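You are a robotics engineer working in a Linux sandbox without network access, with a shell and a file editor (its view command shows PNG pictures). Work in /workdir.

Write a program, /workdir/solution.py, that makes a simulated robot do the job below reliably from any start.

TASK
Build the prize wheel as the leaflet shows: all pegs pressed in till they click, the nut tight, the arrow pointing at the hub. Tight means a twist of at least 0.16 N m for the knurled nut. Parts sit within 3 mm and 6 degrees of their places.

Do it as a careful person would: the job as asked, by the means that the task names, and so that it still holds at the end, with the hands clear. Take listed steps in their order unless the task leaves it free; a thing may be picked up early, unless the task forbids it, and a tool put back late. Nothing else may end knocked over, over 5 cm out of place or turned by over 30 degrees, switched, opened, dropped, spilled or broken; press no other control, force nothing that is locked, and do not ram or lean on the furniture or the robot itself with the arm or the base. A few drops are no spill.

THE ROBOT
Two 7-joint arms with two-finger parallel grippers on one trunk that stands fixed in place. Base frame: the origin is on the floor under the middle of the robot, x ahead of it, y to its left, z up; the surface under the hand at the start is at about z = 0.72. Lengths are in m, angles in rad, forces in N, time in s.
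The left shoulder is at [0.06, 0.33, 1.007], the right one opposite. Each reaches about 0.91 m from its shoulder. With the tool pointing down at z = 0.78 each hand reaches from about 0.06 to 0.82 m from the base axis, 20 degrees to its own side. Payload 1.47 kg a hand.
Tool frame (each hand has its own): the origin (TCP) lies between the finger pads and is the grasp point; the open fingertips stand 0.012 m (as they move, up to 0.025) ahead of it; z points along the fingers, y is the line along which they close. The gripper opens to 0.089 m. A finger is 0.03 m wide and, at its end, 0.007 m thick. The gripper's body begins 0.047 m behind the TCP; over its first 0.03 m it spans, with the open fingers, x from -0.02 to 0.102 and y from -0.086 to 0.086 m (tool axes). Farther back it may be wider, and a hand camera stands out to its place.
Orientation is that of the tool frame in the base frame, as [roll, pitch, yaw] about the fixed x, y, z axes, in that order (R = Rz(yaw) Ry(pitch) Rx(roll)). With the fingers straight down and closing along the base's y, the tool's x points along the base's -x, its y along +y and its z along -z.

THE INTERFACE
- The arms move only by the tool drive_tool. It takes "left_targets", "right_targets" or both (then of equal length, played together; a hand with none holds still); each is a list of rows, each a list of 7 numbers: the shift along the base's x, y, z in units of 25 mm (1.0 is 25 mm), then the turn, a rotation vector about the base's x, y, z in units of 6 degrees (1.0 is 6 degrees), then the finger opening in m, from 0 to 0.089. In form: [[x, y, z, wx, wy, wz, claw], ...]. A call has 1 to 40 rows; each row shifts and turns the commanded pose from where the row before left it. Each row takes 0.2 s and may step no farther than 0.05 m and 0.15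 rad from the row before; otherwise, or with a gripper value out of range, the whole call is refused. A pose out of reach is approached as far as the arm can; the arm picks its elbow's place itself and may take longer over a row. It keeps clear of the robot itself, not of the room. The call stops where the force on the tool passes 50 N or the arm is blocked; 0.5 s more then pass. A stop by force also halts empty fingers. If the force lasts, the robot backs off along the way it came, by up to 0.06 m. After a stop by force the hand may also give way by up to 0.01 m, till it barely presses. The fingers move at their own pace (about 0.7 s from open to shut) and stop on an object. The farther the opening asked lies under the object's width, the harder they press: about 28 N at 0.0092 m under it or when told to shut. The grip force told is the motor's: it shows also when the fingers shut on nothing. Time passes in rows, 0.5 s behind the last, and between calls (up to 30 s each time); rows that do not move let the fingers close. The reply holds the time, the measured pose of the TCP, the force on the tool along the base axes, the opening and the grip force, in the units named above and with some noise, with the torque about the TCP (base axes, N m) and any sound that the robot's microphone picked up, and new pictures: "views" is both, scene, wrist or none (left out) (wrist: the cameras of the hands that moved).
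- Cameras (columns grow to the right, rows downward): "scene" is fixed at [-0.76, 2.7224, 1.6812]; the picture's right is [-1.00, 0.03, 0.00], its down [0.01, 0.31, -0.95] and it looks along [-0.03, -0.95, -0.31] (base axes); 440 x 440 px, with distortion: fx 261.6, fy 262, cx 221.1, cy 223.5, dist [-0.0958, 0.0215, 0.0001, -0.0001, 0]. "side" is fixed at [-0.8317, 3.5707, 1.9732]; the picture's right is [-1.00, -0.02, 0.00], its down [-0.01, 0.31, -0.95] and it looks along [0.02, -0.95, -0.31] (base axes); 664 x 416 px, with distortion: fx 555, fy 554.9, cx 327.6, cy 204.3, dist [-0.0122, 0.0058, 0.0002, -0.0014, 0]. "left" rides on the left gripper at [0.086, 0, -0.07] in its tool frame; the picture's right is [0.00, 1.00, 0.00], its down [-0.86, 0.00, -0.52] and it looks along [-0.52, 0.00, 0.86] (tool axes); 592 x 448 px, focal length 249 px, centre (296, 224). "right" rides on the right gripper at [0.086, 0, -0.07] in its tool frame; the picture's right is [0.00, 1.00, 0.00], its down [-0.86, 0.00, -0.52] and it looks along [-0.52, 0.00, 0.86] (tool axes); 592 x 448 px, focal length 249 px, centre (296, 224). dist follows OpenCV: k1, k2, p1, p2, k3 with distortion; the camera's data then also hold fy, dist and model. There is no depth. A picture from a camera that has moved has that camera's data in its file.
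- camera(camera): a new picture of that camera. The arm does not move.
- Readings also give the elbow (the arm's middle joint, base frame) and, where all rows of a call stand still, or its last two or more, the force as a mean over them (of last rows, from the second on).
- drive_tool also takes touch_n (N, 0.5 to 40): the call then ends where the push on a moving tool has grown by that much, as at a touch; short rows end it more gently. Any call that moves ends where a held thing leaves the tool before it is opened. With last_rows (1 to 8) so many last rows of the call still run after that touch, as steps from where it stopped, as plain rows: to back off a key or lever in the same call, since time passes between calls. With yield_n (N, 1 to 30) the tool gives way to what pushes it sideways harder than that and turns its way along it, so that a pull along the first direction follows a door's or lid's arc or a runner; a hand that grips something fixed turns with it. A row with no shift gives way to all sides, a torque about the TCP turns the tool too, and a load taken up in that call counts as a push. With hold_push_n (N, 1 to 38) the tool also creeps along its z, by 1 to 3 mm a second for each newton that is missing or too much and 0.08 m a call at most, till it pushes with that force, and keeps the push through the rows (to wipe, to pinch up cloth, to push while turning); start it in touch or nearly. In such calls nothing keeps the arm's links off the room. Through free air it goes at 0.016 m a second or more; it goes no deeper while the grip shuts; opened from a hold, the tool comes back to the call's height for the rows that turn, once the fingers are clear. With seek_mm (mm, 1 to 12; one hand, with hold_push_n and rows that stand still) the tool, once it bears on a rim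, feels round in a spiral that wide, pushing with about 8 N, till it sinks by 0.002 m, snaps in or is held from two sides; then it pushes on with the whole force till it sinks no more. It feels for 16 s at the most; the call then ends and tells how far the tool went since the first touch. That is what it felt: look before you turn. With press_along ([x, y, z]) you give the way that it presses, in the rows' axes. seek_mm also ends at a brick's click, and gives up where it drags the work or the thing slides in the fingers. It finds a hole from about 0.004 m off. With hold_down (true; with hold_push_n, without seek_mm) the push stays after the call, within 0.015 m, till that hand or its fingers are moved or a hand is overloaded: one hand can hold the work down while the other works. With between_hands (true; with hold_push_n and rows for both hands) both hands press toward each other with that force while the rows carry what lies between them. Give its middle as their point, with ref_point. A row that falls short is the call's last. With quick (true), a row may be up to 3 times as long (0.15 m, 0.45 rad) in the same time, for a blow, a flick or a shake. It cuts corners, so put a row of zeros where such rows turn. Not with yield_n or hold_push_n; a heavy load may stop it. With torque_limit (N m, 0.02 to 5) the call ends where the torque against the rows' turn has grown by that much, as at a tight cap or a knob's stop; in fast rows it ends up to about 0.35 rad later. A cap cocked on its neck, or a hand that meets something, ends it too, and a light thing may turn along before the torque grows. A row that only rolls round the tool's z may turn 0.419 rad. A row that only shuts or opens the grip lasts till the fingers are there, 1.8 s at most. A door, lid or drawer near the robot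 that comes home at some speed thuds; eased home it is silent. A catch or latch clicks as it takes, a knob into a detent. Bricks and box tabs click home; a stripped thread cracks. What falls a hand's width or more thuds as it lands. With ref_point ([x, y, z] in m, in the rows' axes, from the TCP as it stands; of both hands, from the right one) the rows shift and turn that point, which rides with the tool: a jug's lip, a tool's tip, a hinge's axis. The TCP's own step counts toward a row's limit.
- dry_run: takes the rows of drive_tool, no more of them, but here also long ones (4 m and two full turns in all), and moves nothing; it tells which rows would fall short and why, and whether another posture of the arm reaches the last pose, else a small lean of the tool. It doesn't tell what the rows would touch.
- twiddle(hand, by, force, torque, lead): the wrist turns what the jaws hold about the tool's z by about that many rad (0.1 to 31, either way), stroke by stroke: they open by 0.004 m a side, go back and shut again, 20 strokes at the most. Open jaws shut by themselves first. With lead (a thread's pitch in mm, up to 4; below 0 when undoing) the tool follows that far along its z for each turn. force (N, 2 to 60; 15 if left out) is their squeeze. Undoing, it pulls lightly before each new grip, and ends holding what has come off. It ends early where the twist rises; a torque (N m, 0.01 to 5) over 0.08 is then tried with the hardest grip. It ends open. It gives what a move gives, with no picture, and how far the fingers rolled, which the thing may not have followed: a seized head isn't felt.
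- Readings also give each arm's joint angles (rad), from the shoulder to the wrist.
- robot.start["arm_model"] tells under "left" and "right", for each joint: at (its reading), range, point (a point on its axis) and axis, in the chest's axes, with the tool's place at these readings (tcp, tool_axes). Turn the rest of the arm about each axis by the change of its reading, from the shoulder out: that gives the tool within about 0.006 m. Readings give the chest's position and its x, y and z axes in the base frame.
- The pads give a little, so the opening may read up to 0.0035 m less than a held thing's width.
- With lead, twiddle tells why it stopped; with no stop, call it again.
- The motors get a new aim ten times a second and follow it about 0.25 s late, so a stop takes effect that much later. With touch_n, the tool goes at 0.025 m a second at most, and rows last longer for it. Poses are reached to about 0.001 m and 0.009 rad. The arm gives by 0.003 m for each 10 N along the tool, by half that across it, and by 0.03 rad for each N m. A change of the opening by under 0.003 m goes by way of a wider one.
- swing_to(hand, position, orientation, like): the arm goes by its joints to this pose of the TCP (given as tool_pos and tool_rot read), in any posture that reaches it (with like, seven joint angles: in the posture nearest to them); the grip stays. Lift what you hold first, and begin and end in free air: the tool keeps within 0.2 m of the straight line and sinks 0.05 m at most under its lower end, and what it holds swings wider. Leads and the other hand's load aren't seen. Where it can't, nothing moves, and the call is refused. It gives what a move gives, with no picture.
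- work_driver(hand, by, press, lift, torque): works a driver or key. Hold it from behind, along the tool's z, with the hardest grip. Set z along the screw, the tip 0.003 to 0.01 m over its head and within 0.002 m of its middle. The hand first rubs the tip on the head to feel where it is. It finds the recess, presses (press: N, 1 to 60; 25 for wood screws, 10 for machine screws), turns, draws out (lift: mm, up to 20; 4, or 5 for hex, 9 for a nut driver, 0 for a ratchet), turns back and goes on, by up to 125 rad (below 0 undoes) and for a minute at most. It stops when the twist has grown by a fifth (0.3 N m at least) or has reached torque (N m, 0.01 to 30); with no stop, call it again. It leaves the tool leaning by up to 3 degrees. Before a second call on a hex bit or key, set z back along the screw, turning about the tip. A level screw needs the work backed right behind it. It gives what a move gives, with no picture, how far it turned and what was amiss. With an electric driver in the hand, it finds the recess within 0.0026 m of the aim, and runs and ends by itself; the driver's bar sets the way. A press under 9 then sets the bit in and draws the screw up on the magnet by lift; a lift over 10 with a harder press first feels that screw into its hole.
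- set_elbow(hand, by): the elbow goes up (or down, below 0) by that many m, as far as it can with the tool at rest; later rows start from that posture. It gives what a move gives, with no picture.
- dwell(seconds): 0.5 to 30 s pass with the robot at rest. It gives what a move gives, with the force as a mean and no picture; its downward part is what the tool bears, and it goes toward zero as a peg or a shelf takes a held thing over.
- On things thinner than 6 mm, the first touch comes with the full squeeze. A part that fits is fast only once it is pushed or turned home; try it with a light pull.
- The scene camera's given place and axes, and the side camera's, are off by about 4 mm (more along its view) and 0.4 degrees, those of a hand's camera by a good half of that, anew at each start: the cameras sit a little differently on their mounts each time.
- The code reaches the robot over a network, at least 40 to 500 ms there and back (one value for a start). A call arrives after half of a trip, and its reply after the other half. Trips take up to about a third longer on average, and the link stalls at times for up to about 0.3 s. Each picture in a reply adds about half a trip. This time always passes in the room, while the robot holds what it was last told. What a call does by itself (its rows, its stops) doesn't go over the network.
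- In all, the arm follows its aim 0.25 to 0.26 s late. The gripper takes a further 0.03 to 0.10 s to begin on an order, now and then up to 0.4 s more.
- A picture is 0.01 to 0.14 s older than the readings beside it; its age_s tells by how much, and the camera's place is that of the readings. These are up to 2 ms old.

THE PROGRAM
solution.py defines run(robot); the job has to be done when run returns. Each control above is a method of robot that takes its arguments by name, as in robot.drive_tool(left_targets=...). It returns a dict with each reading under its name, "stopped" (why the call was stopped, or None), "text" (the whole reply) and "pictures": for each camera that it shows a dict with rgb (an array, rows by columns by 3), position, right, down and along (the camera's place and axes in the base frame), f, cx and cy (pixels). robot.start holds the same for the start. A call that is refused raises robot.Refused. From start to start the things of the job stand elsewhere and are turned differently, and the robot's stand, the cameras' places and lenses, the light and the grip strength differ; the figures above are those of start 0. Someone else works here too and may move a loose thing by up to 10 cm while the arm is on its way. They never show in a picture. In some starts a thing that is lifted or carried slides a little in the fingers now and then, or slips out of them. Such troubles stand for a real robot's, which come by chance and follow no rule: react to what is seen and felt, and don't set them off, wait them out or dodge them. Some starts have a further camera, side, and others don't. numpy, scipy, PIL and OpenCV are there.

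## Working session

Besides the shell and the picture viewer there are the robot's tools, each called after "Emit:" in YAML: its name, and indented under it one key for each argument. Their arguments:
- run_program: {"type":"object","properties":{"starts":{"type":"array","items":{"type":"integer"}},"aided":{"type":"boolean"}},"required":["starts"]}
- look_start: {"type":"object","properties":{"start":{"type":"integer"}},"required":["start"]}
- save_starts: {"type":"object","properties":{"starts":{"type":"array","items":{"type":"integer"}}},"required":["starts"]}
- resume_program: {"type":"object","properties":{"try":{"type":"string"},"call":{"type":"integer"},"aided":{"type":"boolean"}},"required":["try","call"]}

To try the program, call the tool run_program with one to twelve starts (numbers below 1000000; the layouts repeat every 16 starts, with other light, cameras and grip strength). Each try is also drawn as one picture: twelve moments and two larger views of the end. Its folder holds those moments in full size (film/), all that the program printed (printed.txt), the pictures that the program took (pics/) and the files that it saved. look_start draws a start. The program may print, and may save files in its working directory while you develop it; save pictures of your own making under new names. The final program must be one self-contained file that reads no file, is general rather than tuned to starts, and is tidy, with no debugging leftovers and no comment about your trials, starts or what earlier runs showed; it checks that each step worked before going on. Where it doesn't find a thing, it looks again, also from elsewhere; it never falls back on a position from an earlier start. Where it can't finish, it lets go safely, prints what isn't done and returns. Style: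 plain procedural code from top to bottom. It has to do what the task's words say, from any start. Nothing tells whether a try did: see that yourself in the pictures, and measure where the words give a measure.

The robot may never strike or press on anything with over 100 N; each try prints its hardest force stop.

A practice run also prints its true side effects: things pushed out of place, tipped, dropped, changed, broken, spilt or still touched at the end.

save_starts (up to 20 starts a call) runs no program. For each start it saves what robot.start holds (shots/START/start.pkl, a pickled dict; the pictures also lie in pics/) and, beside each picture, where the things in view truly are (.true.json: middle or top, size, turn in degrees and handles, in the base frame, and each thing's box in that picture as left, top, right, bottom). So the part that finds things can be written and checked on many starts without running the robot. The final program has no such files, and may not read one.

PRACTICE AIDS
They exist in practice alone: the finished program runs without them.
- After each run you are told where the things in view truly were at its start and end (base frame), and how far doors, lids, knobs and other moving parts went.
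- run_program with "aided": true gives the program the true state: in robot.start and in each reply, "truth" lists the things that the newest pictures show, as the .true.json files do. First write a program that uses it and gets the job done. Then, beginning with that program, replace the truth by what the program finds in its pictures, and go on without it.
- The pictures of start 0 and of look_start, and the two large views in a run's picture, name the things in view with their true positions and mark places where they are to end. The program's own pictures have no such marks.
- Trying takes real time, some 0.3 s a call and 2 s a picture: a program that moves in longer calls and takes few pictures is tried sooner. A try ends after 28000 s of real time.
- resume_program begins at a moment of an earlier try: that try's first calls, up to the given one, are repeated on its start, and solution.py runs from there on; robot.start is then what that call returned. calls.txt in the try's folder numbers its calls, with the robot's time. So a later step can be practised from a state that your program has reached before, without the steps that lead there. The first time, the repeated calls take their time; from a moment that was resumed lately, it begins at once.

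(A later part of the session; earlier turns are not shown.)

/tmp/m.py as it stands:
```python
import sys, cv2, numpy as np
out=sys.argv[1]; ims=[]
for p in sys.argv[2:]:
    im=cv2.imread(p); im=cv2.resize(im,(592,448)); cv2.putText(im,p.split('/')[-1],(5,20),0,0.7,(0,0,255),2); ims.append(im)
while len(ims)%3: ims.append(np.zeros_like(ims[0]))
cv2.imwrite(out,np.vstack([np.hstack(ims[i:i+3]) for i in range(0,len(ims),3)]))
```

View /tmp/f160c.png

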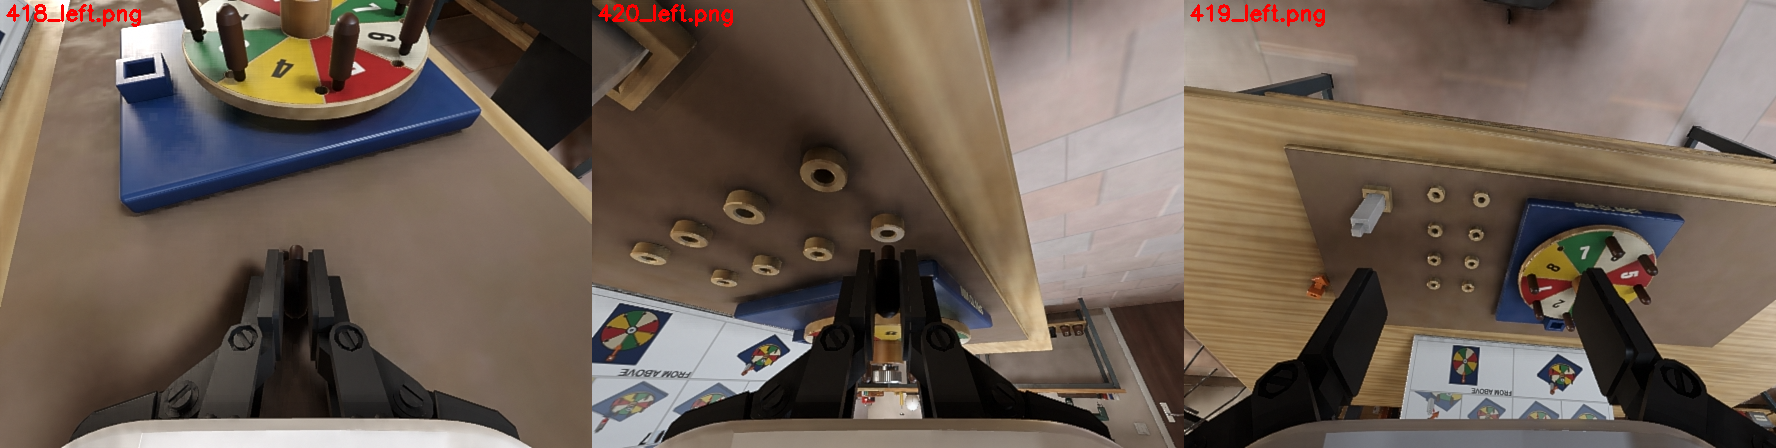

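Emit:
run_program:
  starts: [168,169,170,171,172,173,174,175,176,177,178,179]

```text
start 168: the program ran to its end; ended at 616 s after 488 calls; force stops 0; side effects: none; picture: runs/028_start168/film.png
truly, at the start (base frame, m): brass bush middle [0.754, 0.209, 0.738], turned 69.0 degrees; numbered wheel middle [0.596, 0.382, 0.748], turned 104.0 degrees; pointer post middle [0.49, -0.14, 0.769], turned -90.0 degrees; arrow pointer middle [0.747, -0.111, 0.739], turned -154.0 degrees; wheel peg middle [0.454, -0.037, 0.75], turned -95.0 degrees; wheel peg middle [0.491, -0.022, 0.75], turned 39.0 degrees; wheel peg middle [0.545, -0.022, 0.75], turned -141.0 degrees; wheel peg middle [0.673, -0.003, 0.75], turned -144.0 degrees; wheel peg middle [0.456, -0.12, 0.75], turned 177.0 degrees; wheel peg middle [0.513, -0.105, 0.75], turned -4.0 degrees; wheel peg middle [0.565, -0.072, 0.75], turned 31.0 degrees; wheel peg middle [0.689, -0.117, 0.75], turned 3.0 degrees; knurled nut middle [0.59, -0.135, 0.739], turned -55.0 degrees; prize wheel base middle [0.588, 0.14, 0.771], turned -90.0 degrees; brown job board middle [0.61, 0.14, 0.732], turned -90.0 degrees
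truly, at the end (base frame, m): numbered wheel middle [0.566, 0.139, 0.78], turned -89.0 degrees; pointer post middle [0.687, 0.139, 0.789], turned -90.0 degrees; arrow pointer middle [0.661, 0.139, 0.82], turned -90.0 degrees; wheel peg middle [0.513, 0.085, 0.784], turned -88.0 degrees; wheel peg middle [0.641, 0.141, 0.784], turned 46.0 degrees; wheel peg middle [0.564, 0.215, 0.784], turned -138.0 degrees; wheel peg middle [0.62, 0.087, 0.784], turned -137.0 degrees; wheel peg middle [0.511, 0.192, 0.784], turned -178.0 degrees; wheel peg middle [0.618, 0.194, 0.783], turned -1.0 degrees; wheel peg middle [0.567, 0.064, 0.784], turned 29.0 degrees; wheel peg middle [0.49, 0.138, 0.784], turned 6.0 degrees; knurled nut middle [0.565, 0.139, 0.805], turned -47.0 degrees; brown mailer front wall middle [0.555, 0.575, 0.521], turned to 0.0 degrees (shut 90.0, open 0.0)
truly, parts that move: brown mailer front wall turns from 90 (shut) to 0 (open) degrees: 0 at the start, 0 to 0 on the way, 0 at the end
bush fitted
wheel fitted
nut fitted
peg fitted
peg fitted
peg fitted
peg fitted
peg fitted
peg fitted
peg fitted
peg fitted
post fitted
arrow fitted
The prize wheel is built.

start 169: the program ran to its end; ended at 606 s after 433 calls; force stops 0; side effects: none; picture: runs/028_start169/film.png
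truly, at the start (base frame, m): brass bush middle [0.712, 0.238, 0.738], turned 104.0 degrees; numbered wheel middle [0.539, 0.325, 0.748], turned 11.0 degrees; pointer post middle [0.49, -0.24, 0.769], turned -90.0 degrees; arrow pointer middle [0.717, -0.302, 0.739], turned 6.0 degrees; wheel peg middle [0.469, -0.095, 0.75], turned -94.0 degrees; wheel peg middle [0.503, -0.112, 0.75], turned 160.0 degrees; wheel peg middle [0.56, -0.108, 0.75], turned -143.0 degrees; wheel peg middle [0.625, -0.141, 0.75], turned 132.0 degrees; wheel peg middle [0.442, -0.164, 0.75], turned 77.0 degrees; wheel peg middle [0.544, -0.227, 0.75], turned -65.0 degrees; wheel peg middle [0.585, -0.17, 0.75], turned -90.0 degrees; wheel peg middle [0.632, -0.195, 0.75], turned -30.0 degrees; knurled nut middle [0.544, -0.271, 0.739], turned 82.0 degrees; prize wheel base middle [0.587, 0.04, 0.771], turned -90.0 degrees; brown job board middle [0.61, 0.04, 0.732], turned -90.0 degrees
truly, at the end (base frame, m): numbered wheel middle [0.565, 0.039, 0.78], turned -90.0 degrees; pointer post middle [0.687, 0.04, 0.789], turned -90.0 degrees; wheel peg middle [0.489, 0.039, 0.784], turned -95.0 degrees; wheel peg middle [0.619, -0.014, 0.784], turned 169.0 degrees; wheel peg middle [0.564, 0.115, 0.784], turned -131.0 degrees; wheel peg middle [0.641, 0.04, 0.784], turned 131.0 degrees; wheel peg middle [0.618, 0.093, 0.784], turned 77.0 degrees; wheel peg middle [0.565, -0.037, 0.784], turned -67.0 degrees; wheel peg middle [0.512, -0.015, 0.784], turned -78.0 degrees; wheel peg middle [0.511, 0.093, 0.784], turned -13.0 degrees; knurled nut middle [0.565, 0.039, 0.805], turned 82.0 degrees; brown mailer left front ear middle [0.556, 0.596, 0.521], turned to -0.0 degrees (shut 90.0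, open 0.0); brown mailer front wall middle [0.555, 0.475, 0.521], turned to 0.0 degrees (shut 90.0, open 0.0); patience card pack middle [0.655, -0.535, 0.54], turned -100.0 degrees
truly, parts that move: brown mailer right front ear turns from 90 (shut) to 0 (open) degrees: -0 at the start, -0 to -0 on the way, -0 at the end; brown mailer right inner wall turns from 90 (shut) to 0 (open) degrees: 0 at the start, 0 to 0 on the way, 0 at the end; brown mailer right outer wall turns from 90 (shut) to 0 (open) degrees: -0 at the start, -0 to -0 on the way, -0 at the end; brown mailer left front ear turns from 90 (shut) to 0 (open) degrees: -0 at the start, -0 to -0 on the way, -0 at the end; brown mailer front wall turns from 90 (shut) to 0 (open) degrees: 0 at the start, 0 to 0 on the way, 0 at the end
bush fitted
Setback: the wheel isn't where it was
wheel fitted
nut fitted
peg fitted
peg fitted
peg fitted
peg fitted
peg fitted
peg fitted
peg fitted
peg fitted
post fitted
arrow fitted
The prize wheel is built.

start 170: the program ran to its end; ended at 604 s after 428 calls; force stops 0; side effects: none; picture: runs/028_start170/film.png
truly, at the start (base frame, m): brass bush middle [0.695, 0.223, 0.738], turned 78.0 degrees; numbered wheel middle [0.491, 0.24, 0.748], turned -141.0 degrees; pointer post middle [0.49, -0.29, 0.769], turned -90.0 degrees; arrow pointer middle [0.646, -0.417, 0.734], turned -15.0 degrees; wheel peg middle [0.471, -0.135, 0.75], turned -69.0 degrees; wheel peg middle [0.504, -0.171, 0.75], turned -177.0 degrees; wheel peg middle [0.567, -0.144, 0.75], turned 8.0 degrees; wheel peg middle [0.643, -0.141, 0.75], turned -36.0 degrees; wheel peg middle [0.433, -0.218, 0.738], turned 124.0 degrees; wheel peg middle [0.535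, -0.243, 0.75], turned 106.0 degrees; wheel peg middle [0.582, -0.188, 0.75], turned 115.0 degrees; wheel peg middle [0.671, -0.214, 0.75], turned -54.0 degrees; knurled nut middle [0.57, -0.29, 0.739], turned -90.0 degrees; prize wheel base middle [0.587, -0.01, 0.771], turned -90.0 degrees; brown job board middle [0.61, -0.01, 0.732], turned -90.0 degrees
truly, at the end (base frame, m): brass bush middle [0.564, -0.01, 0.758], turned 79.0 degrees; numbered wheel middle [0.564, -0.01, 0.78], turned -90.0 degrees; pointer post middle [0.686, -0.01, 0.789], turned 0.0 degrees; arrow pointer middle [0.659, -0.01, 0.821], turned -90.0 degrees; wheel peg middle [0.564, -0.085, 0.784], turned -61.0 degrees; wheel peg middle [0.563, 0.066, 0.784], turned -179.0 degrees; wheel peg middle [0.51, -0.063, 0.784], turned 7.0 degrees; wheel peg middle [0.488, -0.01, 0.784], turned -36.0 degrees; wheel peg middle [0.51, 0.044, 0.785], turned 133.0 degrees; wheel peg middle [0.618, -0.063, 0.784], turned 107.0 degrees; wheel peg middle [0.64, -0.009, 0.784], turned 117.0 degrees; wheel peg middle [0.617, 0.044, 0.784], turned -46.0 degrees; knurled nut middle [0.564, -0.009, 0.805], turned -89.0 degrees
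bush fitted
wheel fitted
nut fitted
peg fitted
peg fitted
peg fitted
peg fitted
peg fitted
peg fitted
peg fitted
peg fitted
post fitted
Setback: the arrow isn't where it was
arrow fitted
The prize wheel is built.

start 171: the program ran to its end; ended at 731 s after 583 calls; force stops 0; side effects: none; picture: runs/028_start171/film.png
truly, at the start (base frame, m): brass bush middle [0.471, 0.062, 0.726], turned -145.0 degrees; numbered wheel middle [0.569, 0.339, 0.748], turned 93.0 degrees; pointer post middle [0.54, -0.19, 0.769], turned -90.0 degrees; arrow pointer middle [0.741, -0.079, 0.739], turned -26.0 degrees; wheel peg middle [0.525, -0.065, 0.75], turned -90.0 degrees; wheel peg middle [0.595, -0.05, 0.75], turned 127.0 degrees; wheel peg middle [0.635, -0.065, 0.75], turned -90.0 degrees; wheel peg middle [0.69, -0.065, 0.75], turned -90.0 degrees; wheel peg middle [0.542, -0.139, 0.75], turned 58.0 degrees; wheel peg middle [0.581, -0.148, 0.75], turned 89.0 degrees; wheel peg middle [0.67, -0.162, 0.75], turned 19.0 degrees; wheel peg middle [0.69, -0.12, 0.75], turned -90.0 degrees; knurled nut middle [0.62, -0.19, 0.739], turned -90.0 degrees; prize wheel base middle [0.637, 0.09, 0.771], turned -90.0 degrees; brown job board middle [0.66, 0.09, 0.732], turned -90.0 degrees
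truly, at the end (base frame, m): brass bush middle [0.614, 0.09, 0.758], turned -145.0 degrees; numbered wheel middle [0.613, 0.09, 0.78], turned -90.0 degrees; pointer post middle [0.735, 0.089, 0.789], turned -90.0 degrees; arrow pointer middle [0.709, 0.089, 0.82], turned -90.0 degrees; wheel peg middle [0.689, 0.09, 0.783], turned -86.0 degrees; wheel peg middle [0.613, 0.166, 0.784], turned 140.0 degrees; wheel peg middle [0.667, 0.036, 0.784], turned -79.0 degrees; wheel peg middle [0.559, 0.036, 0.784], turned -87.0 degrees; wheel peg middle [0.667, 0.143, 0.783], turned 57.0 degrees; wheel peg middle [0.613, 0.014, 0.784], turned 98.0 degrees; wheel peg middle [0.537, 0.089, 0.784], turned 20.0 degrees; wheel peg middle [0.559, 0.143, 0.784], turned -82.0 degrees; knurled nut middle [0.613, 0.09, 0.805], turned -86.0 degrees; mouth organ middle [0.61, -0.48, 0.541], turned -84.0 degrees
bush fitted
wheel fitted
nut fitted
peg fitted
peg fitted
peg fitted
peg fitted
Setback: the peg won't go home
peg fitted
Setback: the fingers are empty
peg fitted
peg fitted
peg fitted
post fitted
arrow fitted
The prize wheel is built.

start 172: the program ran to its end; ended at 577 s after 445 calls; force stops 0; side effects: none; picture: runs/028_start172/film.png
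truly, at the start (base frame, m): brass bush middle [0.748, 0.359, 0.738], turned 85.0 degrees; numbered wheel middle [0.508, 0.422, 0.748], turned 103.0 degrees; pointer post middle [0.49, -0.14, 0.769], turned -90.0 degrees; arrow pointer middle [0.707, -0.248, 0.739], turned 2.0 degrees; wheel peg middle [0.445, -0.035, 0.75], turned 153.0 degrees; wheel peg middle [0.53, -0.015, 0.75], turned -90.0 degrees; wheel peg middle [0.596, -0.041, 0.75], turned -145.0 degrees; wheel peg middle [0.617, -0.005, 0.75], turned 46.0 degrees; wheel peg middle [0.475, -0.07, 0.75], turned -90.0 degrees; wheel peg middle [0.53, -0.07, 0.75], turned -90.0 degrees; wheel peg middle [0.585, -0.07, 0.75], turned -90.0 degrees; wheel peg middle [0.64, -0.07, 0.75], turned -90.0 degrees; knurled nut middle [0.57, -0.14, 0.739], turned -90.0 degrees; prize wheel base middle [0.588, 0.14, 0.771], turned -90.0 degrees; brown job board middle [0.61, 0.14, 0.732], turned -90.0 degrees; prize wheel leaflet middle [0.925, 0.204, 0.853], turned -98.0 degrees
truly, at the end (base frame, m): numbered wheel middle [0.564, 0.141, 0.78], turned -90.0 degrees; pointer post middle [0.686, 0.14, 0.789], turned -90.0 degrees; arrow pointer middle [0.659, 0.14, 0.821], turned -91.0 degrees; wheel peg middle [0.51, 0.194, 0.784], turned 159.0 degrees; wheel peg middle [0.639, 0.14, 0.784], turned -91.0 degrees; wheel peg middle [0.618, 0.194, 0.783], turned -148.0 degrees; wheel peg middle [0.488, 0.141, 0.784], turned 52.0 degrees; wheel peg middle [0.564, 0.216, 0.784], turned -96.0 degrees; wheel peg middle [0.617, 0.087, 0.784], turned -85.0 degrees; wheel peg middle [0.564, 0.065, 0.784], turned -80.0 degrees; wheel peg middle [0.51, 0.087, 0.784], turned -90.0 degrees; knurled nut middle [0.563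, 0.141, 0.805], turned -87.0 degrees; brown mailer front wall middle [0.555, 0.575, 0.521], turned to 0.0 degrees (shut 90.0, open 0.0); mouth organ middle [0.56, -0.43, 0.541], turned -84.0 degrees; brown mailer right front ear middle [0.556, 0.453, 0.521], turned to -0.0 degrees (shut 90.0, open 0.0)
truly, parts that move: brown mailer right front ear turns from 90 (shut) to 0 (open) degrees: -0 at the start, -0 to -0 on the way, -0 at the end; brown mailer right inner wall turns from 90 (shut) to 0 (open) degrees: 0 at the start, 0 to 0 on the way, 0 at the end; brown mailer right outer wall turns from 90 (shut) to 0 (open) degrees: -0 at the start, -0 to -0 on the way, -0 at the end; brown mailer front wall turns from 90 (shut) to 0 (open) degrees: 0 at the start, 0 to 0 on the way, 0 at the end
bush fitted
wheel fitted
nut fitted
peg fitted
peg fitted
peg fitted
peg fitted
peg fitted
peg fitted
peg fitted
peg fitted
post fitted
arrow fitted
The prize wheel is built.

start 173: the program ran to its end; ended at 625 s after 468 calls; force stops 0; side effects: none; picture: runs/028_start173/film.png
truly, at the start (base frame, m): numbered wheel middle [0.529, 0.288, 0.748], turned -81.0 degrees; pointer post middle [0.49, -0.24, 0.769], turned -90.0 degrees; arrow pointer middle [0.659, -0.334, 0.739], turned 53.0 degrees; wheel peg middle [0.463, -0.088, 0.75], turned -157.0 degrees; wheel peg middle [0.562, -0.088, 0.75], turned 70.0 degrees; wheel peg middle [0.585, -0.139, 0.75], turned -3.0 degrees; wheel peg middle [0.706, -0.093, 0.75], turned 98.0 degrees; wheel peg middle [0.475, -0.17, 0.75], turned -90.0 degrees; wheel peg middle [0.525, -0.194, 0.75], turned 54.0 degrees; wheel peg middle [0.621, -0.183, 0.75], turned -85.0 degrees; wheel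 peg middle [0.714, -0.186, 0.75], turned 153.0 degrees; knurled nut middle [0.622, -0.262, 0.739], turned -118.0 degrees; prize wheel base middle [0.587, 0.04, 0.771], turned -90.0 degrees; brown job board middle [0.61, 0.04, 0.732], turned -90.0 degrees
truly, at the end (base frame, m): numbered wheel middle [0.566, 0.04, 0.78], turned -90.0 degrees; pointer post middle [0.687, 0.04, 0.789], turned -90.0 degrees; arrow pointer middle [0.661, 0.04, 0.82], turned -90.0 degrees; wheel peg middle [0.619, 0.093, 0.783], turned -159.0 degrees; wheel peg middle [0.512, -0.014, 0.784], turned 70.0 degrees; wheel peg middle [0.641, 0.039, 0.784], turned 0.0 degrees; wheel peg middle [0.566, 0.115, 0.783], turned 101.0 degrees; wheel peg middle [0.619, -0.014, 0.784], turned -82.0 degrees; wheel peg middle [0.49, 0.04, 0.783], turned 50.0 degrees; wheel peg middle [0.512, 0.093, 0.784], turned -96.0 degrees; wheel peg middle [0.565, -0.036, 0.784], turned 158.0 degrees; knurled nut middle [0.565, 0.04, 0.805], turned -129.0 degrees; brown mailer front wall middle [0.555, 0.475, 0.521], turned to 0.0 degrees (shut 90.0, open 0.0)
truly, parts that move: brown mailer right front ear turns from 90 (shut) to 0 (open) degrees: -0 at the start, -0 to -0 on the way, -0 at the end; brown mailer right outer wall turns from 90 (shut) to 0 (open) degrees: -0 at the start, -0 to -0 on the way, -0 at the end; brown mailer front wall turns from 90 (shut) to 0 (open) degrees: 0 at the start, 0 to 0 on the way, 0 at the end; brown mailer right lid wing turns from 90 (shut) to 0 (open) degrees: 0 at the start, 0 to 0 on the way, 0 at the end
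bush fitted
wheel fitted
nut fitted
peg fitted
peg fitted
peg fitted
peg fitted
peg fitted
peg fitted
peg fitted
peg fitted
post fitted
Setback: the arrow can't be placed as it is held
arrow fitted
The prize wheel is built.

start 174: the program ran to its end; ended at 838 s after 523 calls; force stops 0; side effects: none; picture: runs/028_start174/film.png
truly, at the start (base frame, m): brass bush middle [0.687, 0.228, 0.738], turned 83.0 degrees; numbered wheel middle [0.528, 0.285, 0.748], turned -35.0 degrees; pointer post middle [0.49, -0.24, 0.769], turned -90.0 degrees; arrow pointer middle [0.757, -0.304, 0.739], turned 112.0 degrees; wheel peg middle [0.422, -0.068, 0.738], turned -79.0 degrees; wheel peg middle [0.564, -0.117, 0.75], turned -116.0 degrees; wheel peg middle [0.598, -0.126, 0.75], turned 118.0 degrees; wheel peg middle [0.64, -0.115, 0.75], turned -90.0 degrees; wheel peg middle [0.451, -0.159, 0.75], turned 178.0 degrees; wheel peg middle [0.493, -0.208, 0.75], turned -172.0 degrees; wheel peg middle [0.612, -0.21, 0.75], turned 59.0 degrees; wheel peg middle [0.696, -0.163, 0.75], turned -69.0 degrees; knurled nut middle [0.57, -0.24, 0.739], turned -90.0 degrees; prize wheel base middle [0.588, 0.04, 0.771], turned -90.0 degrees; brown job board middle [0.61, 0.04, 0.732], turned -90.0 degrees
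truly, at the end (base frame, m): brass bush middle [0.565, 0.04, 0.758], turned 83.0 degrees; numbered wheel middle [0.565, 0.04, 0.78], turned -90.0 degrees; pointer post middle [0.686, 0.04, 0.789], turned -90.0 degrees; arrow pointer middle [0.66, 0.04, 0.821], turned -90.0 degrees; wheel peg middle [0.489, 0.04, 0.784], turned -84.0 degrees; wheel peg middle [0.641, 0.04, 0.784], turned -112.0 degrees; wheel peg middle [0.511, 0.093, 0.784], turned 115.0 degrees; wheel peg middle [0.511, -0.014, 0.784], turned -90.0 degrees; wheel peg middle [0.619, -0.014, 0.784], turned -175.0 degrees; wheel peg middle [0.618, 0.094, 0.784], turned -115.0 degrees; wheel peg middle [0.565, -0.036, 0.784], turned 61.0 degrees; wheel peg middle [0.565, 0.116, 0.784], turned -78.0 degrees; knurled nut middle [0.565, 0.04, 0.805], turned -85.0 degrees; brown mailer front wall middle [0.555, 0.475, 0.521], turned to 0.0 degrees (shut 90.0, open 0.0)
truly, parts that move: brown mailer front wall turns from 90 (shut) to 0 (open) degrees: 0 at the start, 0 to 0 on the way, 0 at the end
bush fitted
wheel fitted
nut fitted
peg fitted
peg fitted
peg fitted
peg fitted
peg fitted
peg fitted
peg fitted
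peg fitted
post fitted
arrow fitted
The prize wheel is built.

start 175: the program ran to its end; ended at 662 s after 445 calls; force stops 0; side effects: none; picture: runs/028_start175/film.png
truly, at the start (base frame, m): brass bush middle [0.683, 0.238, 0.738], turned 129.0 degrees; numbered wheel middle [0.543, 0.307, 0.748], turned -97.0 degrees; pointer post middle [0.49, -0.24, 0.769], turned -90.0 degrees; arrow pointer middle [0.59, -0.335, 0.739], turned 42.0 degrees; wheel peg middle [0.512, -0.113, 0.75], turned 144.0 degrees; wheel peg middle [0.557, -0.128, 0.75], turned -173.0 degrees; wheel peg middle [0.601, -0.098, 0.75], turned 5.0 degrees; wheel peg middle [0.693, -0.114, 0.75], turned 75.0 degrees; wheel peg middle [0.473, -0.196, 0.75], turned -17.0 degrees; wheel peg middle [0.53, -0.17, 0.75], turned -90.0 degrees; wheel peg middle [0.601, -0.184, 0.75], turned 1.0 degrees; wheel peg middle [0.671, -0.202, 0.75], turned 158.0 degrees; knurled nut middle [0.618, -0.222, 0.739], turned 6.0 degrees; prize wheel base middle [0.588, 0.04, 0.771], turned -90.0 degrees; brown job board middle [0.61, 0.04, 0.732], turned -90.0 degrees
truly, at the end (base frame, m): brass bush middle [0.564, 0.04, 0.758], turned 128.0 degrees; numbered wheel middle [0.565, 0.04, 0.78], turned -90.0 degrees; pointer post middle [0.687, 0.04, 0.789], turned -90.0 degrees; arrow pointer middle [0.66, 0.04, 0.821], turned -90.0 degrees; wheel peg middle [0.565, -0.036, 0.784], turned 149.0 degrees; wheel peg middle [0.489, 0.04, 0.784], turned -167.0 degrees; wheel peg middle [0.641, 0.04, 0.784], turned 5.0 degrees; wheel peg middle [0.565, 0.116, 0.784], turned 82.0 degrees; wheel peg middle [0.619, 0.094, 0.784], turned -14.0 degrees; wheel peg middle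 [0.511, -0.013, 0.784], turned -87.0 degrees; wheel peg middle [0.618, -0.014, 0.784], turned 1.0 degrees; wheel peg middle [0.511, 0.094, 0.784], turned 157.0 degrees; knurled nut middle [0.564, 0.04, 0.805], turned 12.0 degrees
bush fitted
wheel fitted
nut fitted
peg fitted
peg fitted
peg fitted
peg fitted
peg fitted
peg fitted
peg fitted
peg fitted
post fitted
arrow fitted
The prize wheel is built.

start 176: the program ran to its end; ended at 603 s after 448 calls; force stops 0; side effects: none; picture: runs/028_start176/film.png
truly, at the start (base frame, m): brass bush middle [0.717, 0.23, 0.738], turned -161.0 degrees; numbered wheel middle [0.514, 0.363, 0.748], turned -132.0 degrees; pointer post middle [0.49, -0.19, 0.769], turned -90.0 degrees; arrow pointer middle [0.672, -0.307, 0.736], turned -117.0 degrees; wheel peg middle [0.416, -0.011, 0.738], turned -13.0 degrees; wheel peg middle [0.53, -0.065, 0.75], turned -90.0 degrees; wheel peg middle [0.605, -0.062, 0.75], turned -141.0 degrees; wheel peg middle [0.665, -0.069, 0.75], turned 2.0 degrees; wheel peg middle [0.412, -0.144, 0.738], turned 75.0 degrees; wheel peg middle [0.547, -0.086, 0.739], turned -58.0 degrees; wheel peg middle [0.565, -0.152, 0.75], turned -157.0 degrees; wheel peg middle [0.677, -0.098, 0.75], turned 105.0 degrees; knurled nut middle [0.623, -0.181, 0.739], turned -8.0 degrees; prize wheel base middle [0.588, 0.09, 0.771], turned -90.0 degrees; brown job board middle [0.61, 0.09, 0.732], turned -90.0 degrees
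truly, at the end (base frame, m): brass bush middle [0.565, 0.09, 0.758], turned -163.0 degrees; numbered wheel middle [0.565, 0.09, 0.78], turned -89.0 degrees; pointer post middle [0.687, 0.09, 0.789], turned -90.0 degrees; arrow pointer middle [0.66, 0.09, 0.82], turned -90.0 degrees; wheel peg middle [0.618, 0.144, 0.784], turned -5.0 degrees; wheel peg middle [0.619, 0.037, 0.784], turned -85.0 degrees; wheel peg middle [0.564, 0.165, 0.784], turned -140.0 degrees; wheel peg middle [0.489, 0.088, 0.784], turned -1.0 degrees; wheel peg middle [0.641, 0.091, 0.785], turned 82.0 degrees; wheel peg middle [0.512, 0.035, 0.784], turned -77.0 degrees; wheel peg middle [0.566, 0.014, 0.784], turned -158.0 degrees; wheel peg middle [0.511, 0.142, 0.784], turned 99.0 degrees; knurled nut middle [0.565, 0.09, 0.805], turned 0.0 degrees; brown mailer front wall middle [0.555, 0.525, 0.521], turned to 0.0 degrees (shut 90.0, open 0.0)
truly, parts that move: brown mailer front wall turns from 90 (shut) to 0 (open) degrees: 0 at the start, 0 to 0 on the way, 0 at the end
bush fitted
wheel fitted
nut fitted
peg fitted
peg fitted
peg fitted
peg fitted
peg fitted
peg fitted
peg fitted
peg fitted
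post fitted
arrow fitted
The prize wheel is built.

start 177: the program ran to its end; ended at 832 s after 487 calls; force stops 0; side effects: none; picture: runs/028_start177/film.png
truly, at the start (base frame, m): brass bush middle [0.756, 0.228, 0.738], turned 21.0 degrees; numbered wheel middle [0.55, 0.275, 0.748], turned -90.0 degrees; pointer post middle [0.49, -0.24, 0.769], turned -90.0 degrees; arrow pointer middle [0.671, -0.226, 0.739], turned 124.0 degrees; wheel peg middle [0.442, -0.09, 0.75], turned -76.0 degrees; wheel peg middle [0.53, -0.115, 0.75], turned -90.0 degrees; wheel peg middle [0.603, -0.094, 0.75], turned 70.0 degrees; wheel peg middle [0.685, -0.106, 0.75], turned 39.0 degrees; wheel peg middle [0.479, -0.144, 0.75], turned -90.0 degrees; wheel peg middle [0.581, -0.197, 0.75], turned 75.0 degrees; wheel peg middle [0.606, -0.159, 0.75], turned 144.0 degrees; wheel peg middle [0.64, -0.17, 0.75], turned -90.0 degrees; knurled nut middle [0.534, -0.255, 0.739], turned -147.0 degrees; prize wheel base middle [0.588, 0.04, 0.771], turned -90.0 degrees; brown job board middle [0.61, 0.04, 0.732], turned -90.0 degrees
truly, at the end (base frame, m): numbered wheel middle [0.565, 0.04, 0.78], turned -90.0 degrees; pointer post middle [0.687, 0.04, 0.789], turned -90.0 degrees; arrow pointer middle [0.66, 0.04, 0.82], turned -90.0 degrees; wheel peg middle [0.489, 0.039, 0.784], turned -96.0 degrees; wheel peg middle [0.619, -0.013, 0.784], turned -93.0 degrees; wheel peg middle [0.641, 0.04, 0.784], turned 71.0 degrees; wheel peg middle [0.511, 0.093, 0.783], turned 38.0 degrees; wheel peg middle [0.619, 0.094, 0.784], turned -172.0 degrees; wheel peg middle [0.565, 0.116, 0.784], turned 67.0 degrees; wheel peg middle [0.566, -0.036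, 0.784], turned 152.0 degrees; wheel peg middle [0.512, -0.014, 0.783], turned -108.0 degrees; knurled nut middle [0.565, 0.04, 0.805], turned -158.0 degrees; brown mailer front wall middle [0.555, 0.475, 0.521], turned to 0.0 degrees (shut 90.0, open 0.0)
truly, parts that move: brown mailer right front ear turns from 90 (shut) to 0 (open) degrees: -0 at the start, -0 to -0 on the way, -0 at the end; brown mailer front wall turns from 90 (shut) to 0 (open) degrees: 0 at the start, 0 to 0 on the way, 0 at the end; brown mailer right inner wall turns from 90 (shut) to 0 (open) degrees: 0 at the start, 0 to 0 on the way, 0 at the end
bush fitted
wheel fitted
Setback: the nut isn't where it was
nut fitted
peg fitted
peg fitted
peg fitted
peg fitted
peg fitted
peg fitted
peg fitted
peg fitted
post fitted
arrow fitted
The prize wheel is built.

start 178: the program ran to its end; ended at 558 s after 405 calls; force stops 0; side effects: none; picture: runs/028_start178/film.png
truly, at the start (base frame, m): brass bush middle [0.683, 0.373, 0.738], turned -33.0 degrees; numbered wheel middle [0.513, 0.349, 0.748], turned -77.0 degrees; pointer post middle [0.49, -0.19, 0.769], turned -90.0 degrees; arrow pointer middle [0.666, -0.284, 0.743], turned -166.0 degrees; wheel peg middle [0.473, -0.05, 0.75], turned 134.0 degrees; wheel peg middle [0.547, -0.089, 0.75], turned -64.0 degrees; wheel peg middle [0.585, -0.065, 0.75], turned -90.0 degrees; wheel peg middle [0.629, -0.084, 0.75], turned 47.0 degrees; wheel peg middle [0.463, -0.133, 0.75], turned 6.0 degrees; wheel peg middle [0.508, -0.126, 0.75], turned -85.0 degrees; wheel peg middle [0.585, -0.12, 0.75], turned -90.0 degrees; wheel peg middle [0.693, -0.136, 0.75], turned 81.0 degrees; knurled nut middle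 [0.555, -0.173, 0.739], turned 155.0 degrees; prize wheel base middle [0.588, 0.09, 0.771], turned -90.0 degrees; brown job board middle [0.61, 0.09, 0.732], turned -90.0 degrees
truly, at the end (base frame, m): numbered wheel middle [0.565, 0.09, 0.78], turned -89.0 degrees; pointer post middle [0.687, 0.09, 0.789], turned -90.0 degrees; wheel peg middle [0.564, 0.166, 0.784], turned 132.0 degrees; wheel peg middle [0.619, 0.037, 0.784], turned -89.0 degrees; wheel peg middle [0.566, 0.014, 0.784], turned 49.0 degrees; wheel peg middle [0.618, 0.144, 0.784], turned 4.0 degrees; wheel peg middle [0.489, 0.089, 0.784], turned -88.0 degrees; wheel peg middle [0.641, 0.091, 0.784], turned -83.0 degrees; knurled nut middle [0.565, 0.09, 0.805], turned 160.0 degrees; brown mailer front wall middle [0.555, 0.525, 0.521], turned to 0.0 degrees (shut 90.0, open 0.0); brown mailer left front ear middle [0.556, 0.646, 0.521], turned to -0.0 degrees (shut 90.0, open 0.0)
truly, parts that move: brown mailer right front ear turns from 90 (shut) to 0 (open) degrees: -0 at the start, -0 to -0 on the way, -0 at the end; brown mailer back wall turns from 90 (shut) to 0 (open) degrees: -0 at the start, -0 to -0 on the way, -0 at the end; brown mailer front wall turns from 90 (shut) to 0 (open) degrees: 0 at the start, 0 to 0 on the way, 0 at the end; brown mailer left front ear turns from 90 (shut) to 0 (open) degrees: -0 at the start, -0 to -0 on the way, -0 at the end
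bush fitted
wheel fitted
nut fitted
peg fitted
peg fitted
peg fitted
peg fitted
peg fitted
peg fitted
peg fitted
peg fitted
post fitted
Setback: the arrow isn't where it was
arrow fitted
The prize wheel is built.

start 179: the program ran to its end; ended at 635 s after 474 calls; force stops 0; side effects: none; picture: runs/028_start179/film.png
truly, at the start (base frame, m): brass bush middle [0.675, 0.286, 0.738], turned 89.0 degrees; numbered wheel middle [0.525, 0.275, 0.748], turned 170.0 degrees; pointer post middle [0.49, -0.24, 0.769], turned -90.0 degrees; arrow pointer middle [0.719, -0.115, 0.739], turned -16.0 degrees; wheel peg middle [0.416, -0.082, 0.738], turned 36.0 degrees; wheel peg middle [0.517, -0.084, 0.75], turned 106.0 degrees; wheel peg middle [0.572, -0.085, 0.75], turned 154.0 degrees; wheel peg middle [0.623, -0.098, 0.75], turned -179.0 degrees; wheel peg middle [0.43, -0.17, 0.738], turned -111.0 degrees; wheel peg middle [0.53, -0.17, 0.75], turned -90.0 degrees; wheel peg middle [0.555, -0.143, 0.75], turned 9.0 degrees; wheel peg middle [0.67, -0.135, 0.75], turned 65.0 degrees; knurled nut middle [0.53, -0.243, 0.739], turned -166.0 degrees; prize wheel base middle [0.588, 0.04, 0.771], turned -90.0 degrees; brown job board middle [0.61, 0.04, 0.732], turned -90.0 degrees
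truly, at the end (base frame, m): numbered wheel middle [0.564, 0.041, 0.78], turned -89.0 degrees; pointer post middle [0.686, 0.04, 0.789], turned -90.0 degrees; arrow pointer middle [0.659, 0.04, 0.821], turned -90.0 degrees; wheel peg middle [0.511, -0.014, 0.784], turned 46.0 degrees; wheel peg middle [0.488, 0.04, 0.784], turned 100.0 degrees; wheel peg middle [0.618, -0.013, 0.784], turned 159.0 degrees; wheel peg middle [0.64, 0.042, 0.784], turned 175.0 degrees; wheel peg middle [0.617, 0.095, 0.784], turned -111.0 degrees; wheel peg middle [0.51, 0.094, 0.784], turned -92.0 degrees; wheel peg middle [0.563, 0.117, 0.783], turned 14.0 degrees; wheel peg middle [0.565, -0.035, 0.784], turned 63.0 degrees; knurled nut middle [0.564, 0.041, 0.805], turned -167.0 degrees; mouth organ middle [0.56, -0.53, 0.541], turned -84.0 degrees; brown mailer left front ear middle [0.556, 0.596, 0.521], turned to -0.0 degrees (shut 90.0, open 0.0); patience card pack middle [0.655, -0.535, 0.54], turned -100.0 degrees; brown mailer front wall middle [0.555, 0.475, 0.521], turned to 0.0 degrees (shut 90.0, open 0.0)
truly, parts that move: brown mailer front wall turns from 90 (shut) to 0 (open) degrees: 0 at the start, 0 to 0 on the way, 0 at the end; brown mailer left front ear turns from 90 (shut) to 0 (open) degrees: -0 at the start, -0 to -0 on the way, -0 at the end
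bush fitted
wheel fitted
nut fitted
peg fitted
peg fitted
peg fitted
peg fitted
peg fitted
peg fitted
peg fitted
peg fitted
post fitted
arrow fitted
The prize wheel is built.
```

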